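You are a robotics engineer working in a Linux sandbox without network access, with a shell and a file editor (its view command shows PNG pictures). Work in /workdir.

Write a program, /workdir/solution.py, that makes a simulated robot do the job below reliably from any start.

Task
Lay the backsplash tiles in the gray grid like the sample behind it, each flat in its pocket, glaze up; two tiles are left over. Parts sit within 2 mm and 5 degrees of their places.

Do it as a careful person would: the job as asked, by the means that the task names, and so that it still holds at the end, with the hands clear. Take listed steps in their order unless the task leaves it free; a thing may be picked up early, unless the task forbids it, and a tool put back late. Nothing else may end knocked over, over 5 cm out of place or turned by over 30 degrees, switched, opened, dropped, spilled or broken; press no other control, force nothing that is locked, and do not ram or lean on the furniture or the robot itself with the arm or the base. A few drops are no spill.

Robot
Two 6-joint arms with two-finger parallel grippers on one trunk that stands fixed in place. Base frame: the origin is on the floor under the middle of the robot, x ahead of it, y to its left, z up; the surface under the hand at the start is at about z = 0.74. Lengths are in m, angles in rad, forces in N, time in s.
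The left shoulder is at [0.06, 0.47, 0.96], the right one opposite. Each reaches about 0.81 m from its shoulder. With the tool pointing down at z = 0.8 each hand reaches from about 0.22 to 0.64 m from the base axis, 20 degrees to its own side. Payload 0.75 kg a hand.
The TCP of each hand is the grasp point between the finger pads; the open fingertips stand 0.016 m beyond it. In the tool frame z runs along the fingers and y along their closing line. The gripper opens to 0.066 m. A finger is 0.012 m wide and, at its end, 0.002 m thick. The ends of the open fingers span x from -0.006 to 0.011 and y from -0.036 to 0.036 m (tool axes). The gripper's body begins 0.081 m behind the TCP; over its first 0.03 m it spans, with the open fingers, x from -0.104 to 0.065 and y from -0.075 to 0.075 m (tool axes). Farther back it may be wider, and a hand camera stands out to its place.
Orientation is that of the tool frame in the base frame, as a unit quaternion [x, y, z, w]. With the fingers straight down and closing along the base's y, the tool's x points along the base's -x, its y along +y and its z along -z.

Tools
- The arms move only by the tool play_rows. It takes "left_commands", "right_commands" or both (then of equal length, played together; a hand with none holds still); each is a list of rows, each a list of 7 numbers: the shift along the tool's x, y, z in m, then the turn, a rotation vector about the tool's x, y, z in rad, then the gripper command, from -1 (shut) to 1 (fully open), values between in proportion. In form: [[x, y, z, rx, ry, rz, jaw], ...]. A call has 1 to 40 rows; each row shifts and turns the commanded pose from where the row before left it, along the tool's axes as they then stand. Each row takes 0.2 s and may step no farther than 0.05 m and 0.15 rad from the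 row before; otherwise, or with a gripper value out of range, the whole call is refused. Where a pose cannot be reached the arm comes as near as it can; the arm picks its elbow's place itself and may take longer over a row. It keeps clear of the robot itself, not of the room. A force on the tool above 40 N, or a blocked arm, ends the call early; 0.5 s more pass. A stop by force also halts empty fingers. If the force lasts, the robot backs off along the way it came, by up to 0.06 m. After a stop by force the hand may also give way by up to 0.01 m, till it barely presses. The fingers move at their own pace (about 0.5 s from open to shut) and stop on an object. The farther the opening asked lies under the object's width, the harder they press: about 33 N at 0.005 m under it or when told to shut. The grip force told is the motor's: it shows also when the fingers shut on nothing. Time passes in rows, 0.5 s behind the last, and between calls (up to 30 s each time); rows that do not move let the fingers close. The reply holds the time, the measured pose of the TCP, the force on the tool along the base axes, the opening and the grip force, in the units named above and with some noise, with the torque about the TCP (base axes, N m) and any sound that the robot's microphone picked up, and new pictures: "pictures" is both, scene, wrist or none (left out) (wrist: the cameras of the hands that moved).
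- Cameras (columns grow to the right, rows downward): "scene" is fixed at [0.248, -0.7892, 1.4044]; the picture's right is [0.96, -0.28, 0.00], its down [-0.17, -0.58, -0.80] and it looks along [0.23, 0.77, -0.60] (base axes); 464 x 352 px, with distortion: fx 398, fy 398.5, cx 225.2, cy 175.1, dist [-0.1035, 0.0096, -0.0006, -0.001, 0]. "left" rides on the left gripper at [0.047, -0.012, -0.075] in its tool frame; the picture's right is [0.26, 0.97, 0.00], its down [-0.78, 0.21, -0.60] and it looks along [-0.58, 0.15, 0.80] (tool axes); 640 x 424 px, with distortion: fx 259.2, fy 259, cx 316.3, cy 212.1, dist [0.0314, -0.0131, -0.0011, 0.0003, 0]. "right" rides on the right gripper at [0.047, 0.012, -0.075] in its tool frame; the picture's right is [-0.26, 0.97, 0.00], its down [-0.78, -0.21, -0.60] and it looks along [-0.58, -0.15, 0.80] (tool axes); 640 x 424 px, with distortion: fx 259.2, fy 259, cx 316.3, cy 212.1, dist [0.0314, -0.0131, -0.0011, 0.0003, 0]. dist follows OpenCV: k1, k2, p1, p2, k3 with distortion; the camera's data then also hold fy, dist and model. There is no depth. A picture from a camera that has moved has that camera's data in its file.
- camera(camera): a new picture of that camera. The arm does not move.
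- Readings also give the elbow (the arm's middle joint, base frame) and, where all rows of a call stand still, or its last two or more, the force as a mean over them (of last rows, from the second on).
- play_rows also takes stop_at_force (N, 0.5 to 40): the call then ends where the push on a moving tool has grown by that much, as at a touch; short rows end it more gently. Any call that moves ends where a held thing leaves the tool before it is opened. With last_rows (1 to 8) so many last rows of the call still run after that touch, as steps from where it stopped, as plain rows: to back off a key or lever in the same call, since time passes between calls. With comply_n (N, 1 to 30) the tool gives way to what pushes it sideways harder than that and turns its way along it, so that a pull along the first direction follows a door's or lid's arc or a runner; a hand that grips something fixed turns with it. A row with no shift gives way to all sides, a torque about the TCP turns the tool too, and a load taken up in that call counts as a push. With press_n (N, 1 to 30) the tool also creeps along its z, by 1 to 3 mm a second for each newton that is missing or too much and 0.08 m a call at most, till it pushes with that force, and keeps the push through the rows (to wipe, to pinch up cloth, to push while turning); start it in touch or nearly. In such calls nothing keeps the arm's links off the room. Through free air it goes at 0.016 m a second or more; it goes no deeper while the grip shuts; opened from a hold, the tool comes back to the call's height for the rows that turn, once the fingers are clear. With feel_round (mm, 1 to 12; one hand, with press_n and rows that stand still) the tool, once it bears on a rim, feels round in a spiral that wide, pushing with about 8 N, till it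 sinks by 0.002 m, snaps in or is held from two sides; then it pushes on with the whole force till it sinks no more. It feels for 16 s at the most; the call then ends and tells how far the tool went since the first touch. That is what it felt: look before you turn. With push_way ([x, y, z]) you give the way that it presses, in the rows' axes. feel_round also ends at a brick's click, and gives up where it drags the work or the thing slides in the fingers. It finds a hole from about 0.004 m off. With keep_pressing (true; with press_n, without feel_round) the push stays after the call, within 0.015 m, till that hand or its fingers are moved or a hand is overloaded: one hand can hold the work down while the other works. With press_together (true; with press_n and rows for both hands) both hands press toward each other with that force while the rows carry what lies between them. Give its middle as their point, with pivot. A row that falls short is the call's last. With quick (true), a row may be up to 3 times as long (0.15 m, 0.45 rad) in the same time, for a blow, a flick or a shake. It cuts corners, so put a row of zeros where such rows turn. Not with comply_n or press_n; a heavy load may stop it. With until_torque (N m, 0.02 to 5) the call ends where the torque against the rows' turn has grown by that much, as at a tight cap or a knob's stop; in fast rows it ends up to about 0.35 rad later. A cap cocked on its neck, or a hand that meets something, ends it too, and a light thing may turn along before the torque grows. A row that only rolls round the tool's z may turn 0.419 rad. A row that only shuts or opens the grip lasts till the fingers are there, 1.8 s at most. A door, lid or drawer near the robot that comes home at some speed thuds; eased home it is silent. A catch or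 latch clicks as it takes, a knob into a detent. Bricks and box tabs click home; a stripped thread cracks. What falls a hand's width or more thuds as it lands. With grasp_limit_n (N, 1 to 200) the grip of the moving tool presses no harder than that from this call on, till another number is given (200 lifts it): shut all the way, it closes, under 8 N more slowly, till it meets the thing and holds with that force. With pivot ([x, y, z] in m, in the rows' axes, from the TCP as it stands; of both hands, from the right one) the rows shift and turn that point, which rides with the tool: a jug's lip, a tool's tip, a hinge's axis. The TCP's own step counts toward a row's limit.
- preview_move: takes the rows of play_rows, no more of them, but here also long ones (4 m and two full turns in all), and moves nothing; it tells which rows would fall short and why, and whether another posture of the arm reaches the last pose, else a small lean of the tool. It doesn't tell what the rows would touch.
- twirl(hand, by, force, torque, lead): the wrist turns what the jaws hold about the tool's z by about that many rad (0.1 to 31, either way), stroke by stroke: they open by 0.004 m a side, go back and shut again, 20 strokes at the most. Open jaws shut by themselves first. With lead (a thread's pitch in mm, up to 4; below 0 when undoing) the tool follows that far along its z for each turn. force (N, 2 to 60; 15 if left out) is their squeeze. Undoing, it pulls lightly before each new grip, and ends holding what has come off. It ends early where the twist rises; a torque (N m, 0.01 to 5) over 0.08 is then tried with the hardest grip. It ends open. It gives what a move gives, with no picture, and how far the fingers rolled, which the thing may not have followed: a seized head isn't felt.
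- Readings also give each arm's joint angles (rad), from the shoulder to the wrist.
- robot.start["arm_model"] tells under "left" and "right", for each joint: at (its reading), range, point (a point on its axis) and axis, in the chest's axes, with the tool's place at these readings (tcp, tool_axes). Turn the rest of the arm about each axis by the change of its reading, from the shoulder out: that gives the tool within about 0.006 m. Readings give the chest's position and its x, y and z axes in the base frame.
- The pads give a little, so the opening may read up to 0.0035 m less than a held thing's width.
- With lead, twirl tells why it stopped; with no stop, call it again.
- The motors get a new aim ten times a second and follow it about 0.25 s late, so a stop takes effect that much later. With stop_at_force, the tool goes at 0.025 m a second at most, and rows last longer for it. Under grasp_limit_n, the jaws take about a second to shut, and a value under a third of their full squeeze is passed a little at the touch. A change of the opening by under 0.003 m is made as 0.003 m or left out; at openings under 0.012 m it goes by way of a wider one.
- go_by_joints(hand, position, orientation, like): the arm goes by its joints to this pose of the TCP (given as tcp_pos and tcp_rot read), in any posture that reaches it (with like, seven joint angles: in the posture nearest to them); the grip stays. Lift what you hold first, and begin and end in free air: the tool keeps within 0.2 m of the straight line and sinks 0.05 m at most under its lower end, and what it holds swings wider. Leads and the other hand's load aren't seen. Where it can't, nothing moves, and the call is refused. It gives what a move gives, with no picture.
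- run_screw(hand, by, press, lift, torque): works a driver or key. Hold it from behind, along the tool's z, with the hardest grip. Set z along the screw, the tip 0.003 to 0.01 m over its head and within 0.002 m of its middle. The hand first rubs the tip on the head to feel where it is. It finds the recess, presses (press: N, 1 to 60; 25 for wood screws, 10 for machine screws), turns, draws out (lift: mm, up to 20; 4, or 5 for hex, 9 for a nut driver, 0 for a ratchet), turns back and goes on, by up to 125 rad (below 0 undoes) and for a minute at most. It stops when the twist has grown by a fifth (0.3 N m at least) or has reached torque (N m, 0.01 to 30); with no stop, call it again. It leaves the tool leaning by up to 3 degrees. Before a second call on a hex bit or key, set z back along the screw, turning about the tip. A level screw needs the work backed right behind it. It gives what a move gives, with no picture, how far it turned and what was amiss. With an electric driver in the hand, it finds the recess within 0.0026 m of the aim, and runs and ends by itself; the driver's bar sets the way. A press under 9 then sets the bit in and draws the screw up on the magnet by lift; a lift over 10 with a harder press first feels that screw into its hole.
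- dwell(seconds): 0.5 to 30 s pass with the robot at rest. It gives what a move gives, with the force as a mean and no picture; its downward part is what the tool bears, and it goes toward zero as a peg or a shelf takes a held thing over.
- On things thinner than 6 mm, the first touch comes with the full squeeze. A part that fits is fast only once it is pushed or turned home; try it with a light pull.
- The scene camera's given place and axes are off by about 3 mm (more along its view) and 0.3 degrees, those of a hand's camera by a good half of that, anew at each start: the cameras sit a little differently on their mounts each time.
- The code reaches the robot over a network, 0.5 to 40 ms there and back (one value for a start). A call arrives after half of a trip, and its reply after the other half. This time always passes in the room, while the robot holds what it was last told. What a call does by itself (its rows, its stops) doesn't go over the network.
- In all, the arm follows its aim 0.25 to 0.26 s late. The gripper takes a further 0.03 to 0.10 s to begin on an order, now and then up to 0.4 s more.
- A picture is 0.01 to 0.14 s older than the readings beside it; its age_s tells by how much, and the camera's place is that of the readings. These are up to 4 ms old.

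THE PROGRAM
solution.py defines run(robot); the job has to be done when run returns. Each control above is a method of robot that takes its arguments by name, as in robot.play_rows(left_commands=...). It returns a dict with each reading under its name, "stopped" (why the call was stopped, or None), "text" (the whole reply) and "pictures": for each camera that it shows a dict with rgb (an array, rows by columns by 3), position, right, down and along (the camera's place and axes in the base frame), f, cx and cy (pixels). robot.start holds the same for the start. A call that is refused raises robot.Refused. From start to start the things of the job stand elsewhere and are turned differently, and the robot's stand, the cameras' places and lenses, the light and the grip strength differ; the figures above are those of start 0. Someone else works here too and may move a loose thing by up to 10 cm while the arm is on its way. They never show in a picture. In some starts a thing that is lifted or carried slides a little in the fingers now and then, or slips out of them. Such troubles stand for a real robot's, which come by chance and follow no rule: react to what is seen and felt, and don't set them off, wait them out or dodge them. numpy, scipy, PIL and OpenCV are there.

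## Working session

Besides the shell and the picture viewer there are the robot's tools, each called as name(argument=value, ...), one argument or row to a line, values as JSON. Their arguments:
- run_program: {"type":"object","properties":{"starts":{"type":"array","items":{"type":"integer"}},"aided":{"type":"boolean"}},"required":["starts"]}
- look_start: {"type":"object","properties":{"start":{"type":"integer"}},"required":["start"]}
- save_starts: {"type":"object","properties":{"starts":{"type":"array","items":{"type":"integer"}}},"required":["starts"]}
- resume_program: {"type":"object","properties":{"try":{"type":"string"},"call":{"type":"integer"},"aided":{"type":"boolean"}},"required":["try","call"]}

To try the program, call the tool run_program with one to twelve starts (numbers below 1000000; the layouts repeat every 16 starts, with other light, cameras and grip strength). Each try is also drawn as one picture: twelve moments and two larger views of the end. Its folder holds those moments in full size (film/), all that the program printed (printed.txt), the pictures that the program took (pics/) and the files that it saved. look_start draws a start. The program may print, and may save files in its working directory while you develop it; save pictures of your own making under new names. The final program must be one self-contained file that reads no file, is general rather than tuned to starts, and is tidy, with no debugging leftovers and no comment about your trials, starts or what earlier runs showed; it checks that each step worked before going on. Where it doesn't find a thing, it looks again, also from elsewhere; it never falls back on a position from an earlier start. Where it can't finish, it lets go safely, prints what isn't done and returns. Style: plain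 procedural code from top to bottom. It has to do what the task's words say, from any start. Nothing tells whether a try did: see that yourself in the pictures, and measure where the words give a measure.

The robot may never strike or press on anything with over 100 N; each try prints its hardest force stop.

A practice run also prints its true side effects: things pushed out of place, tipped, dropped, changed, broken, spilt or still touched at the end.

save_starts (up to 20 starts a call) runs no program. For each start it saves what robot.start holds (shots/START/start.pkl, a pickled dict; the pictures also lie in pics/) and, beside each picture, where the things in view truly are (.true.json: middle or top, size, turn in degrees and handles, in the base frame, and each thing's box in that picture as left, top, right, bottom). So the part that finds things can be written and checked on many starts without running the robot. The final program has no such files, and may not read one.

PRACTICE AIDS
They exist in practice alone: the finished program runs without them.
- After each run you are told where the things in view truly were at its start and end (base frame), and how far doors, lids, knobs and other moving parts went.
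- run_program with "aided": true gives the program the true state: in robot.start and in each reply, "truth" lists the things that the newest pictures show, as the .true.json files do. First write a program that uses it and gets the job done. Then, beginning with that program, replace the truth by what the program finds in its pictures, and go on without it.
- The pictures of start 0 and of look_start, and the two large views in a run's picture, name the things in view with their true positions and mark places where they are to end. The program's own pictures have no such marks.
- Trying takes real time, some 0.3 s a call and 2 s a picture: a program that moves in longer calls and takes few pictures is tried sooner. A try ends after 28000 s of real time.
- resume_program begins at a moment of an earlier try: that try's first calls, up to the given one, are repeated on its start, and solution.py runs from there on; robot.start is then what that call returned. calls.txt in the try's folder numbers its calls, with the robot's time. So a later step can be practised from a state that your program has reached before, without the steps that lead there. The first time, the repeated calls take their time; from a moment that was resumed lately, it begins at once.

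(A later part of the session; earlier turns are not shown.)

```bash
cd /workdir; cat src/c_arm.py
```

```text
# ---------------------------------------------------------------- the arms
# A joint rests within a band of friction round its aim plus its sag: it stops short whichever way it came.
BAND = np.array([6.5, 15, 10, 3, 2, 5]) / 1000
JITTER = np.array([1.2, 1.8, 2.2, 1.3, 1.8, 1.3]) / 1000      # scatter of a joint that is moved
SHOULDER_JOINT = np.array([0, 1.0, 0, 0, 0, 0])


def read_pose(reply, hand):
    return pose(Rotation.from_quat(reply[hand + "_tcp_rot"]).as_matrix(), reply[hand + "_tcp_pos"])


def take_readings(job, reply):
    for hand, arm in job["arms"].items():
        joints = np.delete(reply[hand + "_joint angles"], 2)
        arm["q"] = inverse(hand, read_pose(reply, hand), joints)
        arm["width"] = reply[hand + "_grip_width"]
        arm["squeeze"] = reply[hand + "_gripper_force"]
    job["reply"] = reply


def new_arm(start, hand):
    nominal = inv(read_pose(start, hand)) @ camera_pose(start["pictures"][hand])
    return dict(hand=hand, jaw=1.0, aim=None, offsets=np.zeros(6), camera=nominal, mount=nominal, nominal=nominal,
                lag={1: -BAND.copy(), -1: BAND.copy()}, load=0.0, held=None)


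def camera_at(arm, q=None):
    return forward(arm["hand"], (arm["q"] if q is None else q) + arm["offsets"]) @ arm["camera"]


def tool_at(arm, q=None):
    """Where the fingers truly are at these readings."""
    return camera_at(arm, q) @ inv(arm["mount"])


def joints_for(arm, T, near=None):
    near = None if near is None else near + arm["offsets"]
    return inverse(arm["hand"], T @ arm["mount"] @ inv(arm["camera"]), near) - arm["offsets"]


def sag(arm, q):
    """How far the joints hang from their aims under the weight of the arm and its load."""
    upper = OFFSET * np.cos(q[1]) + UPPER * np.sin(q[1])
    fore = FORE * np.sin(q[1] + q[2])
    T = forward(arm["hand"], q)
    turn = -SIDE[arm["hand"]] * q[0]
    out = HAND * (T[0, 2] * np.cos(turn) + T[1, 2] * np.sin(turn))
    weight = 9.81 * arm["load"]
    elbow = 10.5 * fore + 2.6 * out + weight * (fore + out)
    return np.array([0, 0.00315 * (elbow + (18.1 + weight) * upper), 0.0033 * elbow, 0, 0, 0])


def play(job, arm, aims, rest=2):
    """Lead the motors through these aims, a row each."""
    rows = []
    for aim in aims:
        step = untwist(inv(forward(arm["hand"], arm["aim"])) @ forward(arm["hand"], aim))
        rows.append([*step.tolist(), arm["jaw"]])
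        arm["aim"] = aim
    rows += [[0, 0, 0, 0, 0, 0, arm["jaw"]]] * rest
    while rows:
        part, rows = rows[:40], rows[40:]
        reply = job["robot"].play_rows(**{arm["hand"] + "_commands": part})
        take_readings(job, reply)
        trace_call(arm, part)  #dbg
        if reply["stopped"]:
            print("The", arm["hand"], "arm was stopped:", reply["stopped"])
            set_aim(job, arm, aim_for(arm, arm["q"] - [0, 0.01, 0, 0, 0, 0], -SHOULDER_JOINT))
            return False
    return True


def set_aim(job, arm, aim):
    """Give the motors this very aim, by the joints. Only in free air."""
    T = forward(arm["hand"], aim)
    try:
        take_readings(job, job["robot"].go_by_joints(hand=arm["hand"], position=T[:3, 3].tolist(),
                                                     orientation=Rotation.from_matrix(T[:3, :3]).as_quat().tolist(),
                                                     like=np.insert(aim, 2, 0).tolist()))
        arm["aim"] = aim
    except job["robot"].Refused as refusal:
        print("The", arm["hand"], "arm could not go by its joints:", refusal)
        arm["aim"] = arm["q"]


def fine_steps(arm, route, pace):
    """Aims along a route of joint angles, near enough to each other to be rows."""
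    aims = []
    for a, b in zip(route, route[1:]):
        count = 1
        while True:
            part = [a + (b - a) * i / count for i in range(count + 1)]
            poses = [forward(arm["hand"], q) for q in part]
            steps = np.array([untwist(inv(A) @ B) for A, B in zip(poses, poses[1:])])
            if np.linalg.norm(steps[:, :3], axis=1).max() <= pace and np.linalg.norm(steps[:, 3:], axis=1).max() < 0.145:
                break
            count += 1
        aims += part[1:]
    return aims


def aim_for(arm, q, way):
    """The aim that brings the joints to q when they move this way (0: it holds them there)."""
    lag = np.where(way > 0, arm["lag"][1], np.where(way < 0, arm["lag"][-1], (arm["lag"][1] + arm["lag"][-1]) / 2))
    return np.clip(q - sag(arm, q) - lag, LOW, HIGH)


def learn_lag(arm, way, gain):
    seen = arm["q"] - arm["aim"] - sag(arm, arm["q"])
    for sign, lag in arm["lag"].items():
        lag += gain * (way == sign) * np.clip(seen - lag, -0.01, 0.01)
        lag[:] = np.clip(lag, -sign * BAND - 0.02, -sign * BAND + 0.02)


def follow(job, arm, route, pace=0.03, learn=0.3):
    """Move along a route of joint angles, making up for sag and friction."""
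    aims, last, way = [arm["aim"]], arm["q"], np.zeros(6)
    for q in route:
        way = np.where(abs(q - last) > 0.002, np.sign(q - last), 0)
        aims.append(aim_for(arm, q, way))
        last = q
    done = play(job, arm, fine_steps(arm, aims, pace))
    if done:
        learn_lag(arm, way, learn)
    return done


def straight(arm, T, start=None, step=0.015):
    """The route of joint angles along a straight line to the tool pose T."""
    q = arm["q"] if start is None else start
    A = tool_at(arm, q)
    turn = untwist(inv(A) @ T)[3:]
    count = int(max(1, np.ceil(np.linalg.norm(T[:3, 3] - A[:3, 3]) / step), np.ceil(np.linalg.norm(turn) / 0.12)))
    route = []
    for part in np.arange(1, count + 1) / count:
        R = A[:3, :3] @ twist(np.r_[0, 0, 0, turn * part])[:3, :3]
        q = joints_for(arm, pose(R, A[:3, 3] + (T[:3, 3] - A[:3, 3]) * part), q)
        route.append(q)
    return route


def miss(arm, part, target, q=None):
    """Shift and turn, in the target's axes, still wanted of a frame that rides on the tool."""
    return -untwist(inv(target) @ tool_at(arm, q) @ part)


def settle(job, arm, part, target, allowed, slope=(0, 0), tries=8):
    """Bring a frame that rides on the tool to the target, within what is allowed of each shift and turn.

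    An error in height is taken along the slope. The last bit is left to the wrist where it can do it,
    since the large joints move in coarser steps."""
    def error(q):
        wanted = miss(arm, part, target, q)
        return (wanted - wanted[2] * np.r_[slope, 0, 0, 0, 0]) / allowed

    for n in range(tries):
        now = error(arm["q"])
        if abs(now).max() < 1 + 0.1 * max(0, n - 3):
            trace("settled", n, now * allowed * 1000)  #dbg
            return True
        J = np.stack([(now - error(arm["q"] + 1e-5 * e)) / 1e-5 for e in np.eye(6)], 1)
        choices = []
        for large in np.ndindex(2, 2, 2):
            A = J * np.r_[large, 1, 1, 1]
            step = np.linalg.solve(A.T @ A + 100 * np.eye(6), A.T @ now)
            choices.append((((now - A @ step) ** 2).sum() + ((A * JITTER) ** 2).sum(), step))
        step = min(choices, key=lambda choice: choice[0])[1]
        way = np.where(abs(step) > 0.0005, np.sign(step), 0)
        if not play(job, arm, fine_steps(arm, [arm["aim"], aim_for(arm, arm["q"] + step, way)], 0.03), rest=1):
            return False
        learn_lag(arm, way, 0.4)
    trace("unsettled", error(arm["q"]) * allowed * 1000)  #dbg
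    return abs(error(arm["q"])).max() < 2


def sinking(arm, part):
    """How a frame on the tool moves in its own axes for each radian of the shoulder joint."""
    return untwist(inv(tool_at(arm) @ part) @ tool_at(arm, arm["q"] + 1e-4 * SHOULDER_JOINT) @ part)[:3] / 1e-4


def sink(job, arm, part, height):
    """Lower a frame on the tool to this height by the shoulder alone, while friction holds the other joints."""
    for share in (0.7, 1, 1):
        left = (tool_at(arm) @ part)[2, 3] - height
        if left < 0.0005:
            return True
        q = arm["q"] + SHOULDER_JOINT * share * left / abs(sinking(arm, part)[2])
        aim = aim_for(arm, q, SHOULDER_JOINT)
        if share == 1 and arm["aim"][1] > aim[1] - (q - arm["q"])[1]:
            aim[1] = min(arm["aim"][1] + (q - arm["q"])[1], aim[1] + 0.004)
        if not play(job, arm, fine_steps(arm, [arm["aim"], aim], 0.008), rest=1):
            return False
    return (tool_at(arm) @ part)[2, 3] - height < 0.001


def relax(job, arm):
    """Put the aims amid the friction, so that the arm neither creeps nor presses."""
    return play(job, arm, fine_steps(arm, [arm["aim"], aim_for(arm, arm["q"], np.zeros(6))], 0.03), rest=0)


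def set_opening(job, arm, opening, rest=2):
    arm["jaw"] = float(np.clip(2 * opening / OPEN - 1, -1, 1))
    return play(job, arm, [], rest=rest)


def look(job, arm):
    """A new picture from this hand's camera, with the camera's true place."""
    reply = job["robot"].play_rows(**{arm["hand"] + "_commands": [[0, 0, 0, 0, 0, 0, arm["jaw"]]]}, pictures="wrist")
    take_readings(job, reply)
    return dict(make_view(reply["pictures"][arm["hand"]], arm["mount"], arm["width"]), arm=arm, q=arm["q"], pose=camera_at(arm))


# ---------------------------------------------------------------- calibration
def calibrate(job):
    """Find each arm's joint offsets and camera place, and the grid's places, from the sightings of the grid."""
    arms, sightings = list(job["arms"].values()), job["sightings"]
    known = np.array([[*G[:2, 3], yaw_of(G)] for G in job["places"]]).ravel()
    first = np.concatenate([np.r_[arm["offsets"], untwist(inv(arm["mount"]) @ arm["camera"])] for arm in arms] + [known])
    spread = np.tile([0.015, 0.02, 0.02, 0.05, 0.05, 0.05] + [0.0007] * 3 + [0.003] * 3, 2)

    def adopt(x):
        for arm, own in zip(arms, x[:24].reshape(2, 12)):
            arm["offsets"], arm["camera"] = own[:6], arm["mount"] @ twist(own[6:])
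        job["places"] = [flat(*place, FLOOR) for place in x[24:].reshape(-1, 3)]
        job["grid"] = job["places"][-1]

    def misfit(x):
        adopt(x)
        return np.concatenate([s["weight"] @ untwist(inv(s["pose"]) @ inv(camera_at(s["arm"], s["q"])) @ job["places"][s["place"]])
                               for s in sightings] + [x[:24] / spread, x[24:] - known])

    result = least_squares(misfit, first, loss="soft_l1", f_scale=2, x_scale=np.r_[spread, known * 0 + 0.01], max_nfev=15)
    return np.linalg.norm(misfit(result.x)[:6 * len(sightings)].reshape(-1, 6), axis=1)


def note_sighting(job, arm, view, fit):
    scatter = np.linalg.inv(fit["sharp"] + np.eye(6)) + np.diag([0.0004] * 3 + [0.0015] * 3) ** 2
    job["sightings"].append(dict(arm=arm, q=view["q"], pose=fit["pose"], place=len(job["places"]) - 1,
                                 weight=np.linalg.inv(np.linalg.cholesky(scatter))))


def find_grid(job, view, guess, span, turn, covers=()):
    """The best fit of the grid within span and turn (degrees) of a guess in the room, or None."""
    shades = {tile["pocket"]: tile["shade"] for tile in job["tiles"] if tile["laid"]}
    turns = np.radians(np.arange(-turn, turn + 1, 4))
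    fits = [fit_grid(view, T, [0.03] * 3 + [0.15] * 3, (10, 8, 6, 6, 4, 4, 3, 2, 2, 2), list(shades), covers)
            for T in search_grid(view, inv(view["pose"]) @ guess, span, turns, 3 if turn < 30 else 6, shades)]
    best = max(fits, key=lambda fit: fit["count"])
    return best if best["count"] > 100 and best["share"] > 0.68 else None
```

```bash
cd /workdir; cat src/d_plan.py src/e_survey.py
```

```text
# ---------------------------------------------------------------- room for the hand
DEPTH = 0.004           # the fingertips hold a tile this far below its top
CARRY = 0.782           # the lowest point of hand and load between places
TILTS = (0.05, 0.15, 0.25, 0.33, 0.4, 0.47, 0.54, 0.6)
BODY = np.array([[x, y, -0.081] for x in (-0.104, -0.06, -0.02, 0.02, 0.065) for y in np.linspace(-0.075, 0.075, 7)]
                + [[0.07, y, -0.058] for y in (-0.04, 0, 0.04)]
                + [[x, y, -0.15] for x in (-0.09, 0, 0.07) for y in (-0.07, 0, 0.07)])
PLATE = pose(p=(0, 0, 0.835)), np.array([0.21, 0.7])        # the robot's base plate
FINGER_POINTS = np.vstack(FINGER + [FINGER_EDGES[:, 1]])


def hand_points(opening, tips=True):
    finger = FINGER_POINTS[tips | (FINGER_POINTS[:, 2] < 0)] + [0, opening / 2, 0]
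    return np.vstack([BODY, finger, finger * [1, -1, 1]])


def corners(half, z=-THICK):
    return np.array([[a * half[0], b * half[1], z] for a in (-1, 1) for b in (-1, 1)])


def obstacles(job, skip=None):
    """What stands on the table, as boxes: the pose of the top's middle, and half sizes with a margin."""
    boxes = [PLATE] + [(tile["pose"], tile["half"] + 0.003) for tile in job["tiles"]
                       if not tile["laid"] and not any(tile is other for other in [skip, *in_hand(job)])]
    boxes.append((raised(job["grid"], THICK if laid(job) else RIB), BOARD + 0.003))
    for front, top in ((-0.05, 0.05), (-0.025, 0.1), (0.004, 0.157)):
        boxes.append((job["sample"] @ pose(p=(0, (0.1 + front) / 2, top)), np.array([0.136, (0.1 - front) / 2])))
    return np.array([inv(on_table(T, T[2, 3])) for T, _ in boxes]), np.array([half for _, half in boxes])


def headroom(boxes, points):
    """The least height of the points above whatever lies under them."""
    local = np.einsum("bij,pj->bpi", boxes[0][:, :3, :3], points) + boxes[0][:, None, :3, 3]
    over = (abs(local[..., :2]) < boxes[1][:, None]).all(2)
    return min(points[:, 2].min() - TABLE, local[over, 2].min(initial=1.0))


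def laid(job):
    return [tile["pocket"] for tile in job["tiles"] if tile["laid"]]


def in_hand(job):
    return [arm["held"]["tile"] for arm in job["arms"].values() if arm["held"]]


def over_laid(job, points):
    """Which of these points in the room lie over the cells of laid tiles."""
    return np.isin(owners_at(carry(inv(job["grid"]), points)), laid(job))


def reachable(q, margin=1.0):
    room = margin * np.array([0.05, 0.02, 0.3, 0.05, 0.05, 0.06])
    return (q > LOW + room).all() and (q < HIGH - room).all()


def can_stand(arm, boxes, T, opening, tips=True, margin=1.0):
    """The joint angles for a tool pose, if the arm reaches it and can lift from it, and the hand has room."""
    q = joints_for(arm, T)
    fine = (reachable(q, margin) and reachable(joints_for(arm, raised(T, 0.035), q), margin)
            and (T[:3, 3] - HAND * T[:3, 2])[0] > 0.2 and headroom(boxes, carry(T, hand_points(opening, tips))) > 0.003)
    return q if fine else None


# ---------------------------------------------------------------- choosing how to carry a tile
def quarter_turns(T, half):
    """The tile's frames whose y side fits between the fingers."""
    turned = [(T @ pose(rz(k * np.pi / 2)), half[::-1] if k % 2 else half) for k in range(4)]
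    return [(frame, size) for frame, size in turned if 2 * size[1] < OPEN - 0.008]


def grip_pose(half, tilt, back=0.0, skew=0.0, roll=0.0, depth=DEPTH):
    """The tool in a tile's frame, with the fingers leaning by tilt and set back from the middle."""
    R = rx(roll) @ rz(skew) @ leaning(0, tilt)
    along = -back * (half[0] - 0.008) - np.interp(tilt, [0.05, 0.5], [0.0045, 0.001])
    return pose(R, [along, 0, -depth] - R @ TIP[0])


def opening_for(half, skew=0.0):
    return (2 * half[1] + 0.01 * abs(np.sin(skew))) / np.cos(skew) + 0.014


def holds(job, T, half, skip, tips=True, rough=False):
    """The ways to hold a tile that lies at T, by kind of grip. Rough ones lie askew, and serve only to drag it."""
    boxes, found = obstacles(job, skip), {}
    twists = [(skew, roll) for skew in np.arange(-0.8, 0.9, 0.2) for roll in (0, -0.1, 0.1)] if rough else [(0, 0)]
    for arm in job["arms"].values():
        for frame, size in quarter_turns(T, half):
            for tilt in TILTS[1::2] if rough else TILTS:
                for back in (0, 0.45, 0.9)[:3 - rough] if size[0] > 0.02 else (0,):
                    for skew, roll in twists:
                        grip = grip_pose(size, tilt, back, skew, roll, DEPTH + 0.0012 * rough)
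                        opening = opening_for(size, skew)
                        q = can_stand(arm, boxes, frame @ grip, opening, tips) if opening < 0.07 else None
                        if q is not None:
                            cost = (np.interp(tilt, [0, 0.4, 0.47, 0.6], [0.6, 0, 0.1, 0.9]) + 50 * back * size[0]
                                    + 6 * abs(skew) + 8 * abs(roll) + 0.025 / (HIGH[1] - q[1]))
                            found.setdefault((arm["hand"], *size.round(4), tilt, back), []).append(
                                dict(arm=arm, frame=frame, half=size, grip=grip, q=q, cost=cost, opening=min(OPEN, opening)))
    return found


def easiest(found):
    return min((way for ways in found.values() for way in ways), key=lambda way: way["cost"], default=None)


def swing(a, b):
    return 0.15 * abs(a["q"] - b["q"]).max()


def crowding(job, way):
    """How many of the two fingers come down beside a laid tile."""
    tips = np.array([[way["grip"][0, 3] + x, side * (way["half"][1] + 0.008), 0] for side in (-1, 1) for x in (-0.004, 0.01)])
    return over_laid(job, carry(way["frame"], tips)).reshape(2, 2).any(1).sum()


def pocket_holds(job, k):
    middle, half = seat(k)
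    found = holds(job, job["grid"] @ middle, half, None, tips=False)
    for ways in found.values():
        for way in ways:
            way["cost"] += 0.8 * crowding(job, way)
    return found


def disc(radius):
    return np.array([[r * np.cos(a), r * np.sin(a), 0] for r in (0, radius / 2, radius) for a in np.arange(0, 6.28, 0.35)])


def free_spots(job, tile):
    """Places on the near part of the table with room for the tile and the fingers, nearest to the middle first."""
    boxes, room = obstacles(job, tile), disc(np.linalg.norm(tile["half"]) + 0.012)
    spots = [np.array([x, y, TABLE + 0.005]) for x in np.arange(0.32, 0.56, 0.03) for y in np.arange(-0.3, 0.31, 0.03)]
    spots.sort(key=lambda spot: np.hypot(spot[0] - 0.33, spot[1]))
    return [spot for spot in spots if headroom(boxes, room + spot) > 0]


def stop_over(job, tile, takes, lays):
    """A way to take the tile and a place to set it down, from where it can go on to its pocket."""
    boxes, plans = obstacles(job, tile), []
    firsts = [way for hand in SIDE for way in
              sorted((way for key in takes if key[0] == hand for way in takes[key]), key=lambda way: way["cost"])[:2]]
    seconds = sorted((way for ways in lays.values() for way in ways), key=lambda way: way["cost"])[:12]
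    for spot in free_spots(job, tile):
        for yaw in np.arange(0, 6.28, np.pi / 6):
            T = flat(spot[0], spot[1], yaw, FLOOR)
            for take in firsts:
                q = can_stand(take["arm"], boxes, T @ take["grip"], take["opening"], margin=2)
                if q is None:
                    continue
                put = dict(take, frame=T, q=q)
                onward = next((lay["cost"] for lay in seconds for frame, size in quarter_turns(T, take["half"])
                               if np.allclose(size, lay["half"])
                               and can_stand(lay["arm"], boxes, frame @ lay["grip"], lay["opening"], margin=3) is not None), None)
                if onward is not None:
                    plans.append((take["cost"] + swing(take, put) + onward, take, put))
        if len(plans) > 40:
            break
    return min(plans, key=lambda plan: plan[0]) if plans else None


def plan_move(job, tile):
    """How to take a tile and where to bring it: (take, put, whether put is its pocket), or None."""
    lays = pocket_holds(job, tile["pocket"])
    takes = holds(job, tile["pose"], tile["half"], tile)
    if not lays or not takes:
        return None
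    direct = min(((lay["cost"] + swing(take, lay), take, lay) for key in lays for lay in lays[key]
                  for take in takes.get(key, [])), key=lambda plan: plan[0], default=None)
    if direct is None or direct[0] > easiest(lays)["cost"] + 2.0 + 2 * tile["stops"]:
        staged = stop_over(job, tile, takes, lays)
        if staged:
            return staged[1], staged[2], False
    return direct and (direct[1], direct[2], True)


# ---------------------------------------------------------------- getting about
def travel(job, arm, T):
    """Go to a tool pose: up, then level and low across the table, drawn in where something is in the way."""
    points = hand_points(arm["width"])
    if arm["held"]:
        points = np.vstack([points, carry(arm["held"]["part"], corners(arm["held"]["half"]))])
    boxes = obstacles(job)
    up = np.array([0, -1.0, 0, 0, 1, 0])

    def lowest(q):
        return carry(tool_at(arm, q), points)[:, 2].min()

    rise = straight(arm, raised(tool_at(arm), max(0, CARRY - lowest(arm["q"]))))
    first, last = rise[-1], joints_for(arm, raised(T, max(0, CARRY - lowest(joints_for(arm, T)))))
    parts = np.linspace(0, 1, 3 + int(abs((last - first) * [10, 10, 10, 7, 7, 7]).max()))[1:-1]
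    for draw_in, over in ((0, 0), (0.2, 0), (0.4, 0), (0.6, 0), (0.4, 0.05), (0.5, 0.1), (0.6, 0.16)):
        route = []
        for part in parts:
            bump = np.sin(np.pi * part) ** 0.6
            q = first + (last - first) * part + bump * draw_in * np.array([0, -0.5, 1, 0, -0.5, 0])
            level = lowest(first) + (lowest(last) - lowest(first)) * part + bump * over
            for _ in range(2):
                q = q + up * np.clip((level - lowest(q)) * 0.01 / (lowest(q + 0.01 * up) - lowest(q)), -0.3, 0.3)
            route.append(np.clip(q, LOW, HIGH))
        if min(headroom(boxes, carry(tool_at(arm, q), points)) for q in route) > 0.01:
            break
    trace("travel", draw_in, over, len(parts))  #dbg
    if not follow(job, arm, rise + route + [last] + straight(arm, T, last)[:-1] + [joints_for(arm, T)], 0.04, learn=0):
        return False
    set_aim(job, arm, arm["aim"])
    return abs(miss(arm, np.eye(4), T)[:3]).max() < 0.015


def park(job, arm):
    side = SIDE[arm["hand"]]
    T = pose(leaning(-0.6 * side, 0), (0.28, 0.36 * side, 0.95))
    return np.linalg.norm(tool_at(arm)[:3, 3] - T[:3, 3]) < 0.03 or travel(job, arm, T)


def make_way(job, arm):
    """Park the other arm."""
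    return all(park(job, other) for other in job["arms"].values() if other is not arm)


# ---------------------------------------------------------------- getting to know the scene
# Where a hand looks from, for the left one: heading, tilt, distance.
GRID_VIEWS = [(-0.8, 0.45, 0.32), (-0.9, 0.15, 0.24), (-1.6, 0.6, 0.22), (-2.2, 0.1, 0.26), (-0.2, 0.1, 0.28),
              (0.0, 0.7, 0.24), (0.7, 0.35, 0.24)]
# The same for the table, with the spot (x, y) that it looks at.
TABLE_VIEWS = [(0.62, 0.22, -0.6, 0.6, 0.27), (0.45, 0.2, -0.9, 0.4, 0.28), (0.54, 0.36, -0.5, 0.45, 0.28)]
MORE_VIEWS = [(0.68, 0.34, -0.4, 0.75, 0.25), (0.38, 0.36, -1.2, 0.2, 0.25), (0.35, 0.05, -1.2, 0.3, 0.25),
              (0.58, 0.08, -1.0, 0.6, 0.25), (0.5, 0.25, 0.6, 0.3, 0.22), (0.74, 0.18, -0.8, 0.85, 0.3)]


def look_at(job, arm, x, y, heading, tilt, distance, room=0.02):
    """A picture of a spot on the table, from as near to the wanted viewpoint as the arm gets. None if it can't."""
    R = leaning(heading * SIDE[arm["hand"]], tilt)
    T = pose(R, [x, y, FLOOR] - R @ (arm["mount"][:3, 3] + distance * np.array([-0.3, 0, 0.954])))
    inward = (shoulder(arm["hand"]) - T[:3, 3]) * [1, 1, 0]
    boxes = obstacles(job)
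    if not arm["held"]:
        arm["jaw"] = 1.0
    for part in np.arange(0, 0.4, 0.04):
        place = pose(p=part * inward) @ T
        if (reachable(joints_for(arm, place), 2) and (place[:3, 3] - HAND * place[:3, 2])[0] > 0.2
                and headroom(boxes, carry(place, hand_points(OPEN))) > room):
            return look(job, arm) if make_way(job, arm) and travel(job, arm, place) else None
    return None


def unlike(tile, new):
    """How much two sightings differ in colour."""
    a, b = tile["tint"], new["tint"]
    return np.linalg.norm(tile["looks"] - new["looks"]) + (np.linalg.norm(a[:2] / a[2] - b[:2] / b[2]) if a[2] * b[2] else 0.1)


def note_tiles(job, view):
    """Update the list of loose tiles from a view. Returns those that it shows."""
    boards = [(T, BOARD) for T in [*job["places"], job["grid"], mosaic_of(job["sample"])]]
    found, seen = [new for new in loose_tiles(view) if not hidden(view["pose"][:3, 3], new["pose"][None, :3, 3], boards)[0]], []
    for near in (True, False):
        for new in [new for new in found if "tile" not in new]:
            alike = [tile for tile in job["tiles"] if not tile["laid"] and np.allclose(tile["half"], new["half"])
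                     and not any(tile is other for other in seen) and not any(tile is other for other in in_hand(job))]
            if near:
                alike = [tile for tile in alike if np.linalg.norm(tile["pose"][:2, 3] - new["pose"][:2, 3]) < 0.02]
            else:
                alike = [tile for tile in alike if unlike(tile, new) < 0.6 and (job["wanted"] or is_gone(view, tile))]
            if alike:
                tile = new["tile"] = min(alike, key=lambda tile: unlike(tile, new) - 0.06 * tile["lost"])
                if not near or tile["lost"] or new["weight"] > 0.6 * tile["weight"]:
                    tile.update(pose=new["pose"], weight=new["weight"], lost=False)
                tile["samples"].append(new["looks"])
                tile.update(looks=np.median(tile["samples"], 0), tint=tile["tint"] + new["tint"])
                seen.append(tile)
            elif not near and not job["wanted"]:
                seen.append(dict(new, samples=[new["looks"]], pocket=None, laid=False, lost=False, waits=False,
                                 stops=0, tries=0))
                job["tiles"].append(seen[-1])
    return seen


def is_gone(view, tile):
    """Whether the view shows bare table where the tile was."""
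    colour, table = glaze_colour(view, tile["pose"], tile["half"]), table_colour(view)
    return colour is not None and table is not None and np.linalg.norm(hues(colour) - hues(table)) < 0.12


def first_sight(job):
    """Find the grid, and the sample if it shows, in the pictures that the hands take where they start."""
    for hand in ("right", "left"):
        arm = job["arms"][hand]
        view = arm["lens"] = look(job, arm)
        mount = fit_mount([view], arm["nominal"])
        if mount is not None:
            arm["mount"] = arm["camera"] = mount
        view["pose"] = camera_at(arm, view["q"])
        fit = find_grid(job, view, job["grid"], *((0.08, 16) if job["places"] else (0.25, 180)))
        if fit:
            job["places"] = job["places"] or [on_table(view["pose"] @ fit["pose"], FLOOR)]
            note_sighting(job, arm, view, fit)
            calibrate(job)
            note_sample(job, dict(view, pose=job["grid"] @ inv(fit["pose"])))
    for arm in job["arms"].values():
        set_aim(job, arm, aim_for(arm, arm["q"], np.zeros(6)))


def note_sample(job, view):
    stand = find_sample(view)
    if stand is not None:
        job["sample"] = stand
        for k, seen in sample_colours(view, stand).items():
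            job["glazes"].setdefault(k, []).append(seen)
    return stand is not None


def study(job, arm):
    """Look at the grid and the table from many sides: this calibrates the arm and finds the tiles on its side."""
    side, views, count = SIDE[arm["hand"]], [], 0
    for spec in GRID_VIEWS + TABLE_VIEWS:
        spot = (job["grid"][0, 3], job["grid"][1, 3], *spec) if len(spec) == 3 else (spec[0], spec[1] * side, *spec[2:])
        view = look_at(job, arm, *spot, room=0.02 if count > 2 else 0.04)
        if view is None:
            continue
        views.append(view)
        fit = job["places"] and find_grid(job, view, job["grid"], 0.06, 12)
        if not fit and len(spec) == 3:
            fit = find_grid(job, view, job["grid"], 0.2, 180)
        trace("study", spec, fit and (fit["count"], round(fit["share"], 2)))  #dbg
        if fit:
            place = on_table(view["pose"] @ fit["pose"], FLOOR)
            if not job["places"] or np.linalg.norm(place[:2, 3] - job["grid"][:2, 3]) > (0.015 if count > 2 else 0.04):
                job["places"].append(place)
            note_sighting(job, arm, view, fit)
            count += 1
            if count < 4:
                calibrate(job)
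    mount = fit_mount(views, arm["nominal"]) if views else None
    if count < 3 or mount is None:
        return False
    arm["mount"] = mount
    misfit = calibrate(job)
    trace("calibrated", misfit, np.degrees(arm["offsets"]), untwist(inv(arm["mount"]) @ arm["camera"]) * 1000)  #dbg
    job["views"] += views
    for view in job["views"]:
        view["pose"] = camera_at(view["arm"], view["q"])
    return np.median(misfit) < 6


def read_sample(job):
    """Place the sample and read its colours, from the views taken so far and, if need be, from more."""
    def enough():
        readings = [job["glazes"].get(k, []) for k in range(len(POCKETS))]
        return all(readings) and sum(all(washed for _, washed in reading) for reading in readings) < 3

    for view in sorted(job["views"], key=lambda view: -view["pose"][0, 2])[:4]:
        if note_sample(job, view) and enough():
            return True
    for hand, aside, distance in (("left", 0, 0.3), ("right", 0, 0.3), ("right", -0.1, 0.2), ("left", 0.1, 0.2)):
        view = look_at(job, job["arms"][hand], job["sample"][0, 3] + 0.04, job["sample"][1, 3] + aside, -0.35, 0.9, distance)
        if view is not None and note_sample(job, view) and enough():
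            return True
    return len(job["glazes"]) == len(POCKETS)


def side_hues(job, tile):
    """The hues of a tile's sides, after a nearer look at them if they have hardly been seen."""
    x, y = tile["pose"][:2, 3]
    for heading in (-0.6, 0.2, -1.4):
        if tile["tint"][2] < 3:
            view = look_at(job, job["arms"]["left" if y > 0 else "right"], x, y, heading, 0.9, 0.19)
            if view is not None:
                note_tiles(job, view)
    return tile["tint"][:2] / tile["tint"][2] if tile["tint"][2] else tile["looks"][:2]


def match_tiles(job):
    """Give each pocket the tile of its shape that looks most like the sample's."""
    tiles = job["tiles"]
    glazes = np.array([np.median([seen for seen, washed in readings if not washed] or [seen for seen, _ in readings], 0)
                       for _, readings in sorted(job["glazes"].items())])
    cost = np.array([[np.linalg.norm(glaze - tile["looks"]) + 100 * (abs(np.sort(seat(k)[1]) - np.sort(tile["half"])).max() > 0.001)
                      for tile in tiles] for k, glaze in enumerate(glazes)]).reshape(len(POCKETS), -1)
    for k, glaze in enumerate(glazes):
        # Between near colours, such as cream and white, it tells on which side of their mean each one lies.
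        rivals = np.flatnonzero(cost[k] < min(cost[k].min(initial=1), 0.3) + 0.2)
        lean = glaze[:2] - glazes[np.linalg.norm(glazes - glaze, axis=1) < 0.25, :2].mean(0)
        if len(rivals) > 1 and np.linalg.norm(lean) > 0.015:
            seen = np.array([side_hues(job, tiles[n]) for n in rivals])
            cost[k, rivals] = cost[k].min() - (seen - seen.mean(0)) @ lean / np.linalg.norm(lean)
            trace("rivals", k, lean, seen.tolist(), [true_name(job, tiles[n]) for n in rivals])  #dbg
    for k, n in zip(*linear_sum_assignment(cost)):
        trace("match", k, glazes[k], tiles[n]["looks"], round(cost[k, n], 2), tiles[n]["pose"][:2, 3], true_name(job, tiles[n]))  #dbg
        if cost[k, n] < 0.75:
            tiles[n]["pocket"] = k
            job["wanted"].append(tiles[n])


def search_table(job, done, first):
    """Look over the table from more places, with this hand first, till done() holds."""
    for hand in sorted(SIDE, key=lambda hand: hand != first):
        for x, y, *how in MORE_VIEWS + TABLE_VIEWS:
            if done():
                return True
            view = look_at(job, job["arms"][hand], x, y * SIDE[hand], *how)
            if view is not None:
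                note_tiles(job, view)
    return done()


def survey(job):
    """Find the grid, the sample and the tiles. Returns what is amiss, or None."""
    first_sight(job)
    for hand in ("right", "left"):
        if not study(job, job["arms"][hand]) and not study(job, job["arms"][hand]):
            return "the grid could not be measured"
    if not read_sample(job):
        return "the sample could not be read"
    for view in job["views"]:
        note_tiles(job, view)
    fewer = "left" if 2 * sum(tile["pose"][1, 3] > job["grid"][1, 3] for tile in job["tiles"]) <= len(job["tiles"]) else "right"
    search_table(job, lambda: len(job["tiles"]) >= len(POCKETS) + SPARE, fewer)
    match_tiles(job)
    job.update(views=[], places=[])
    return None
```

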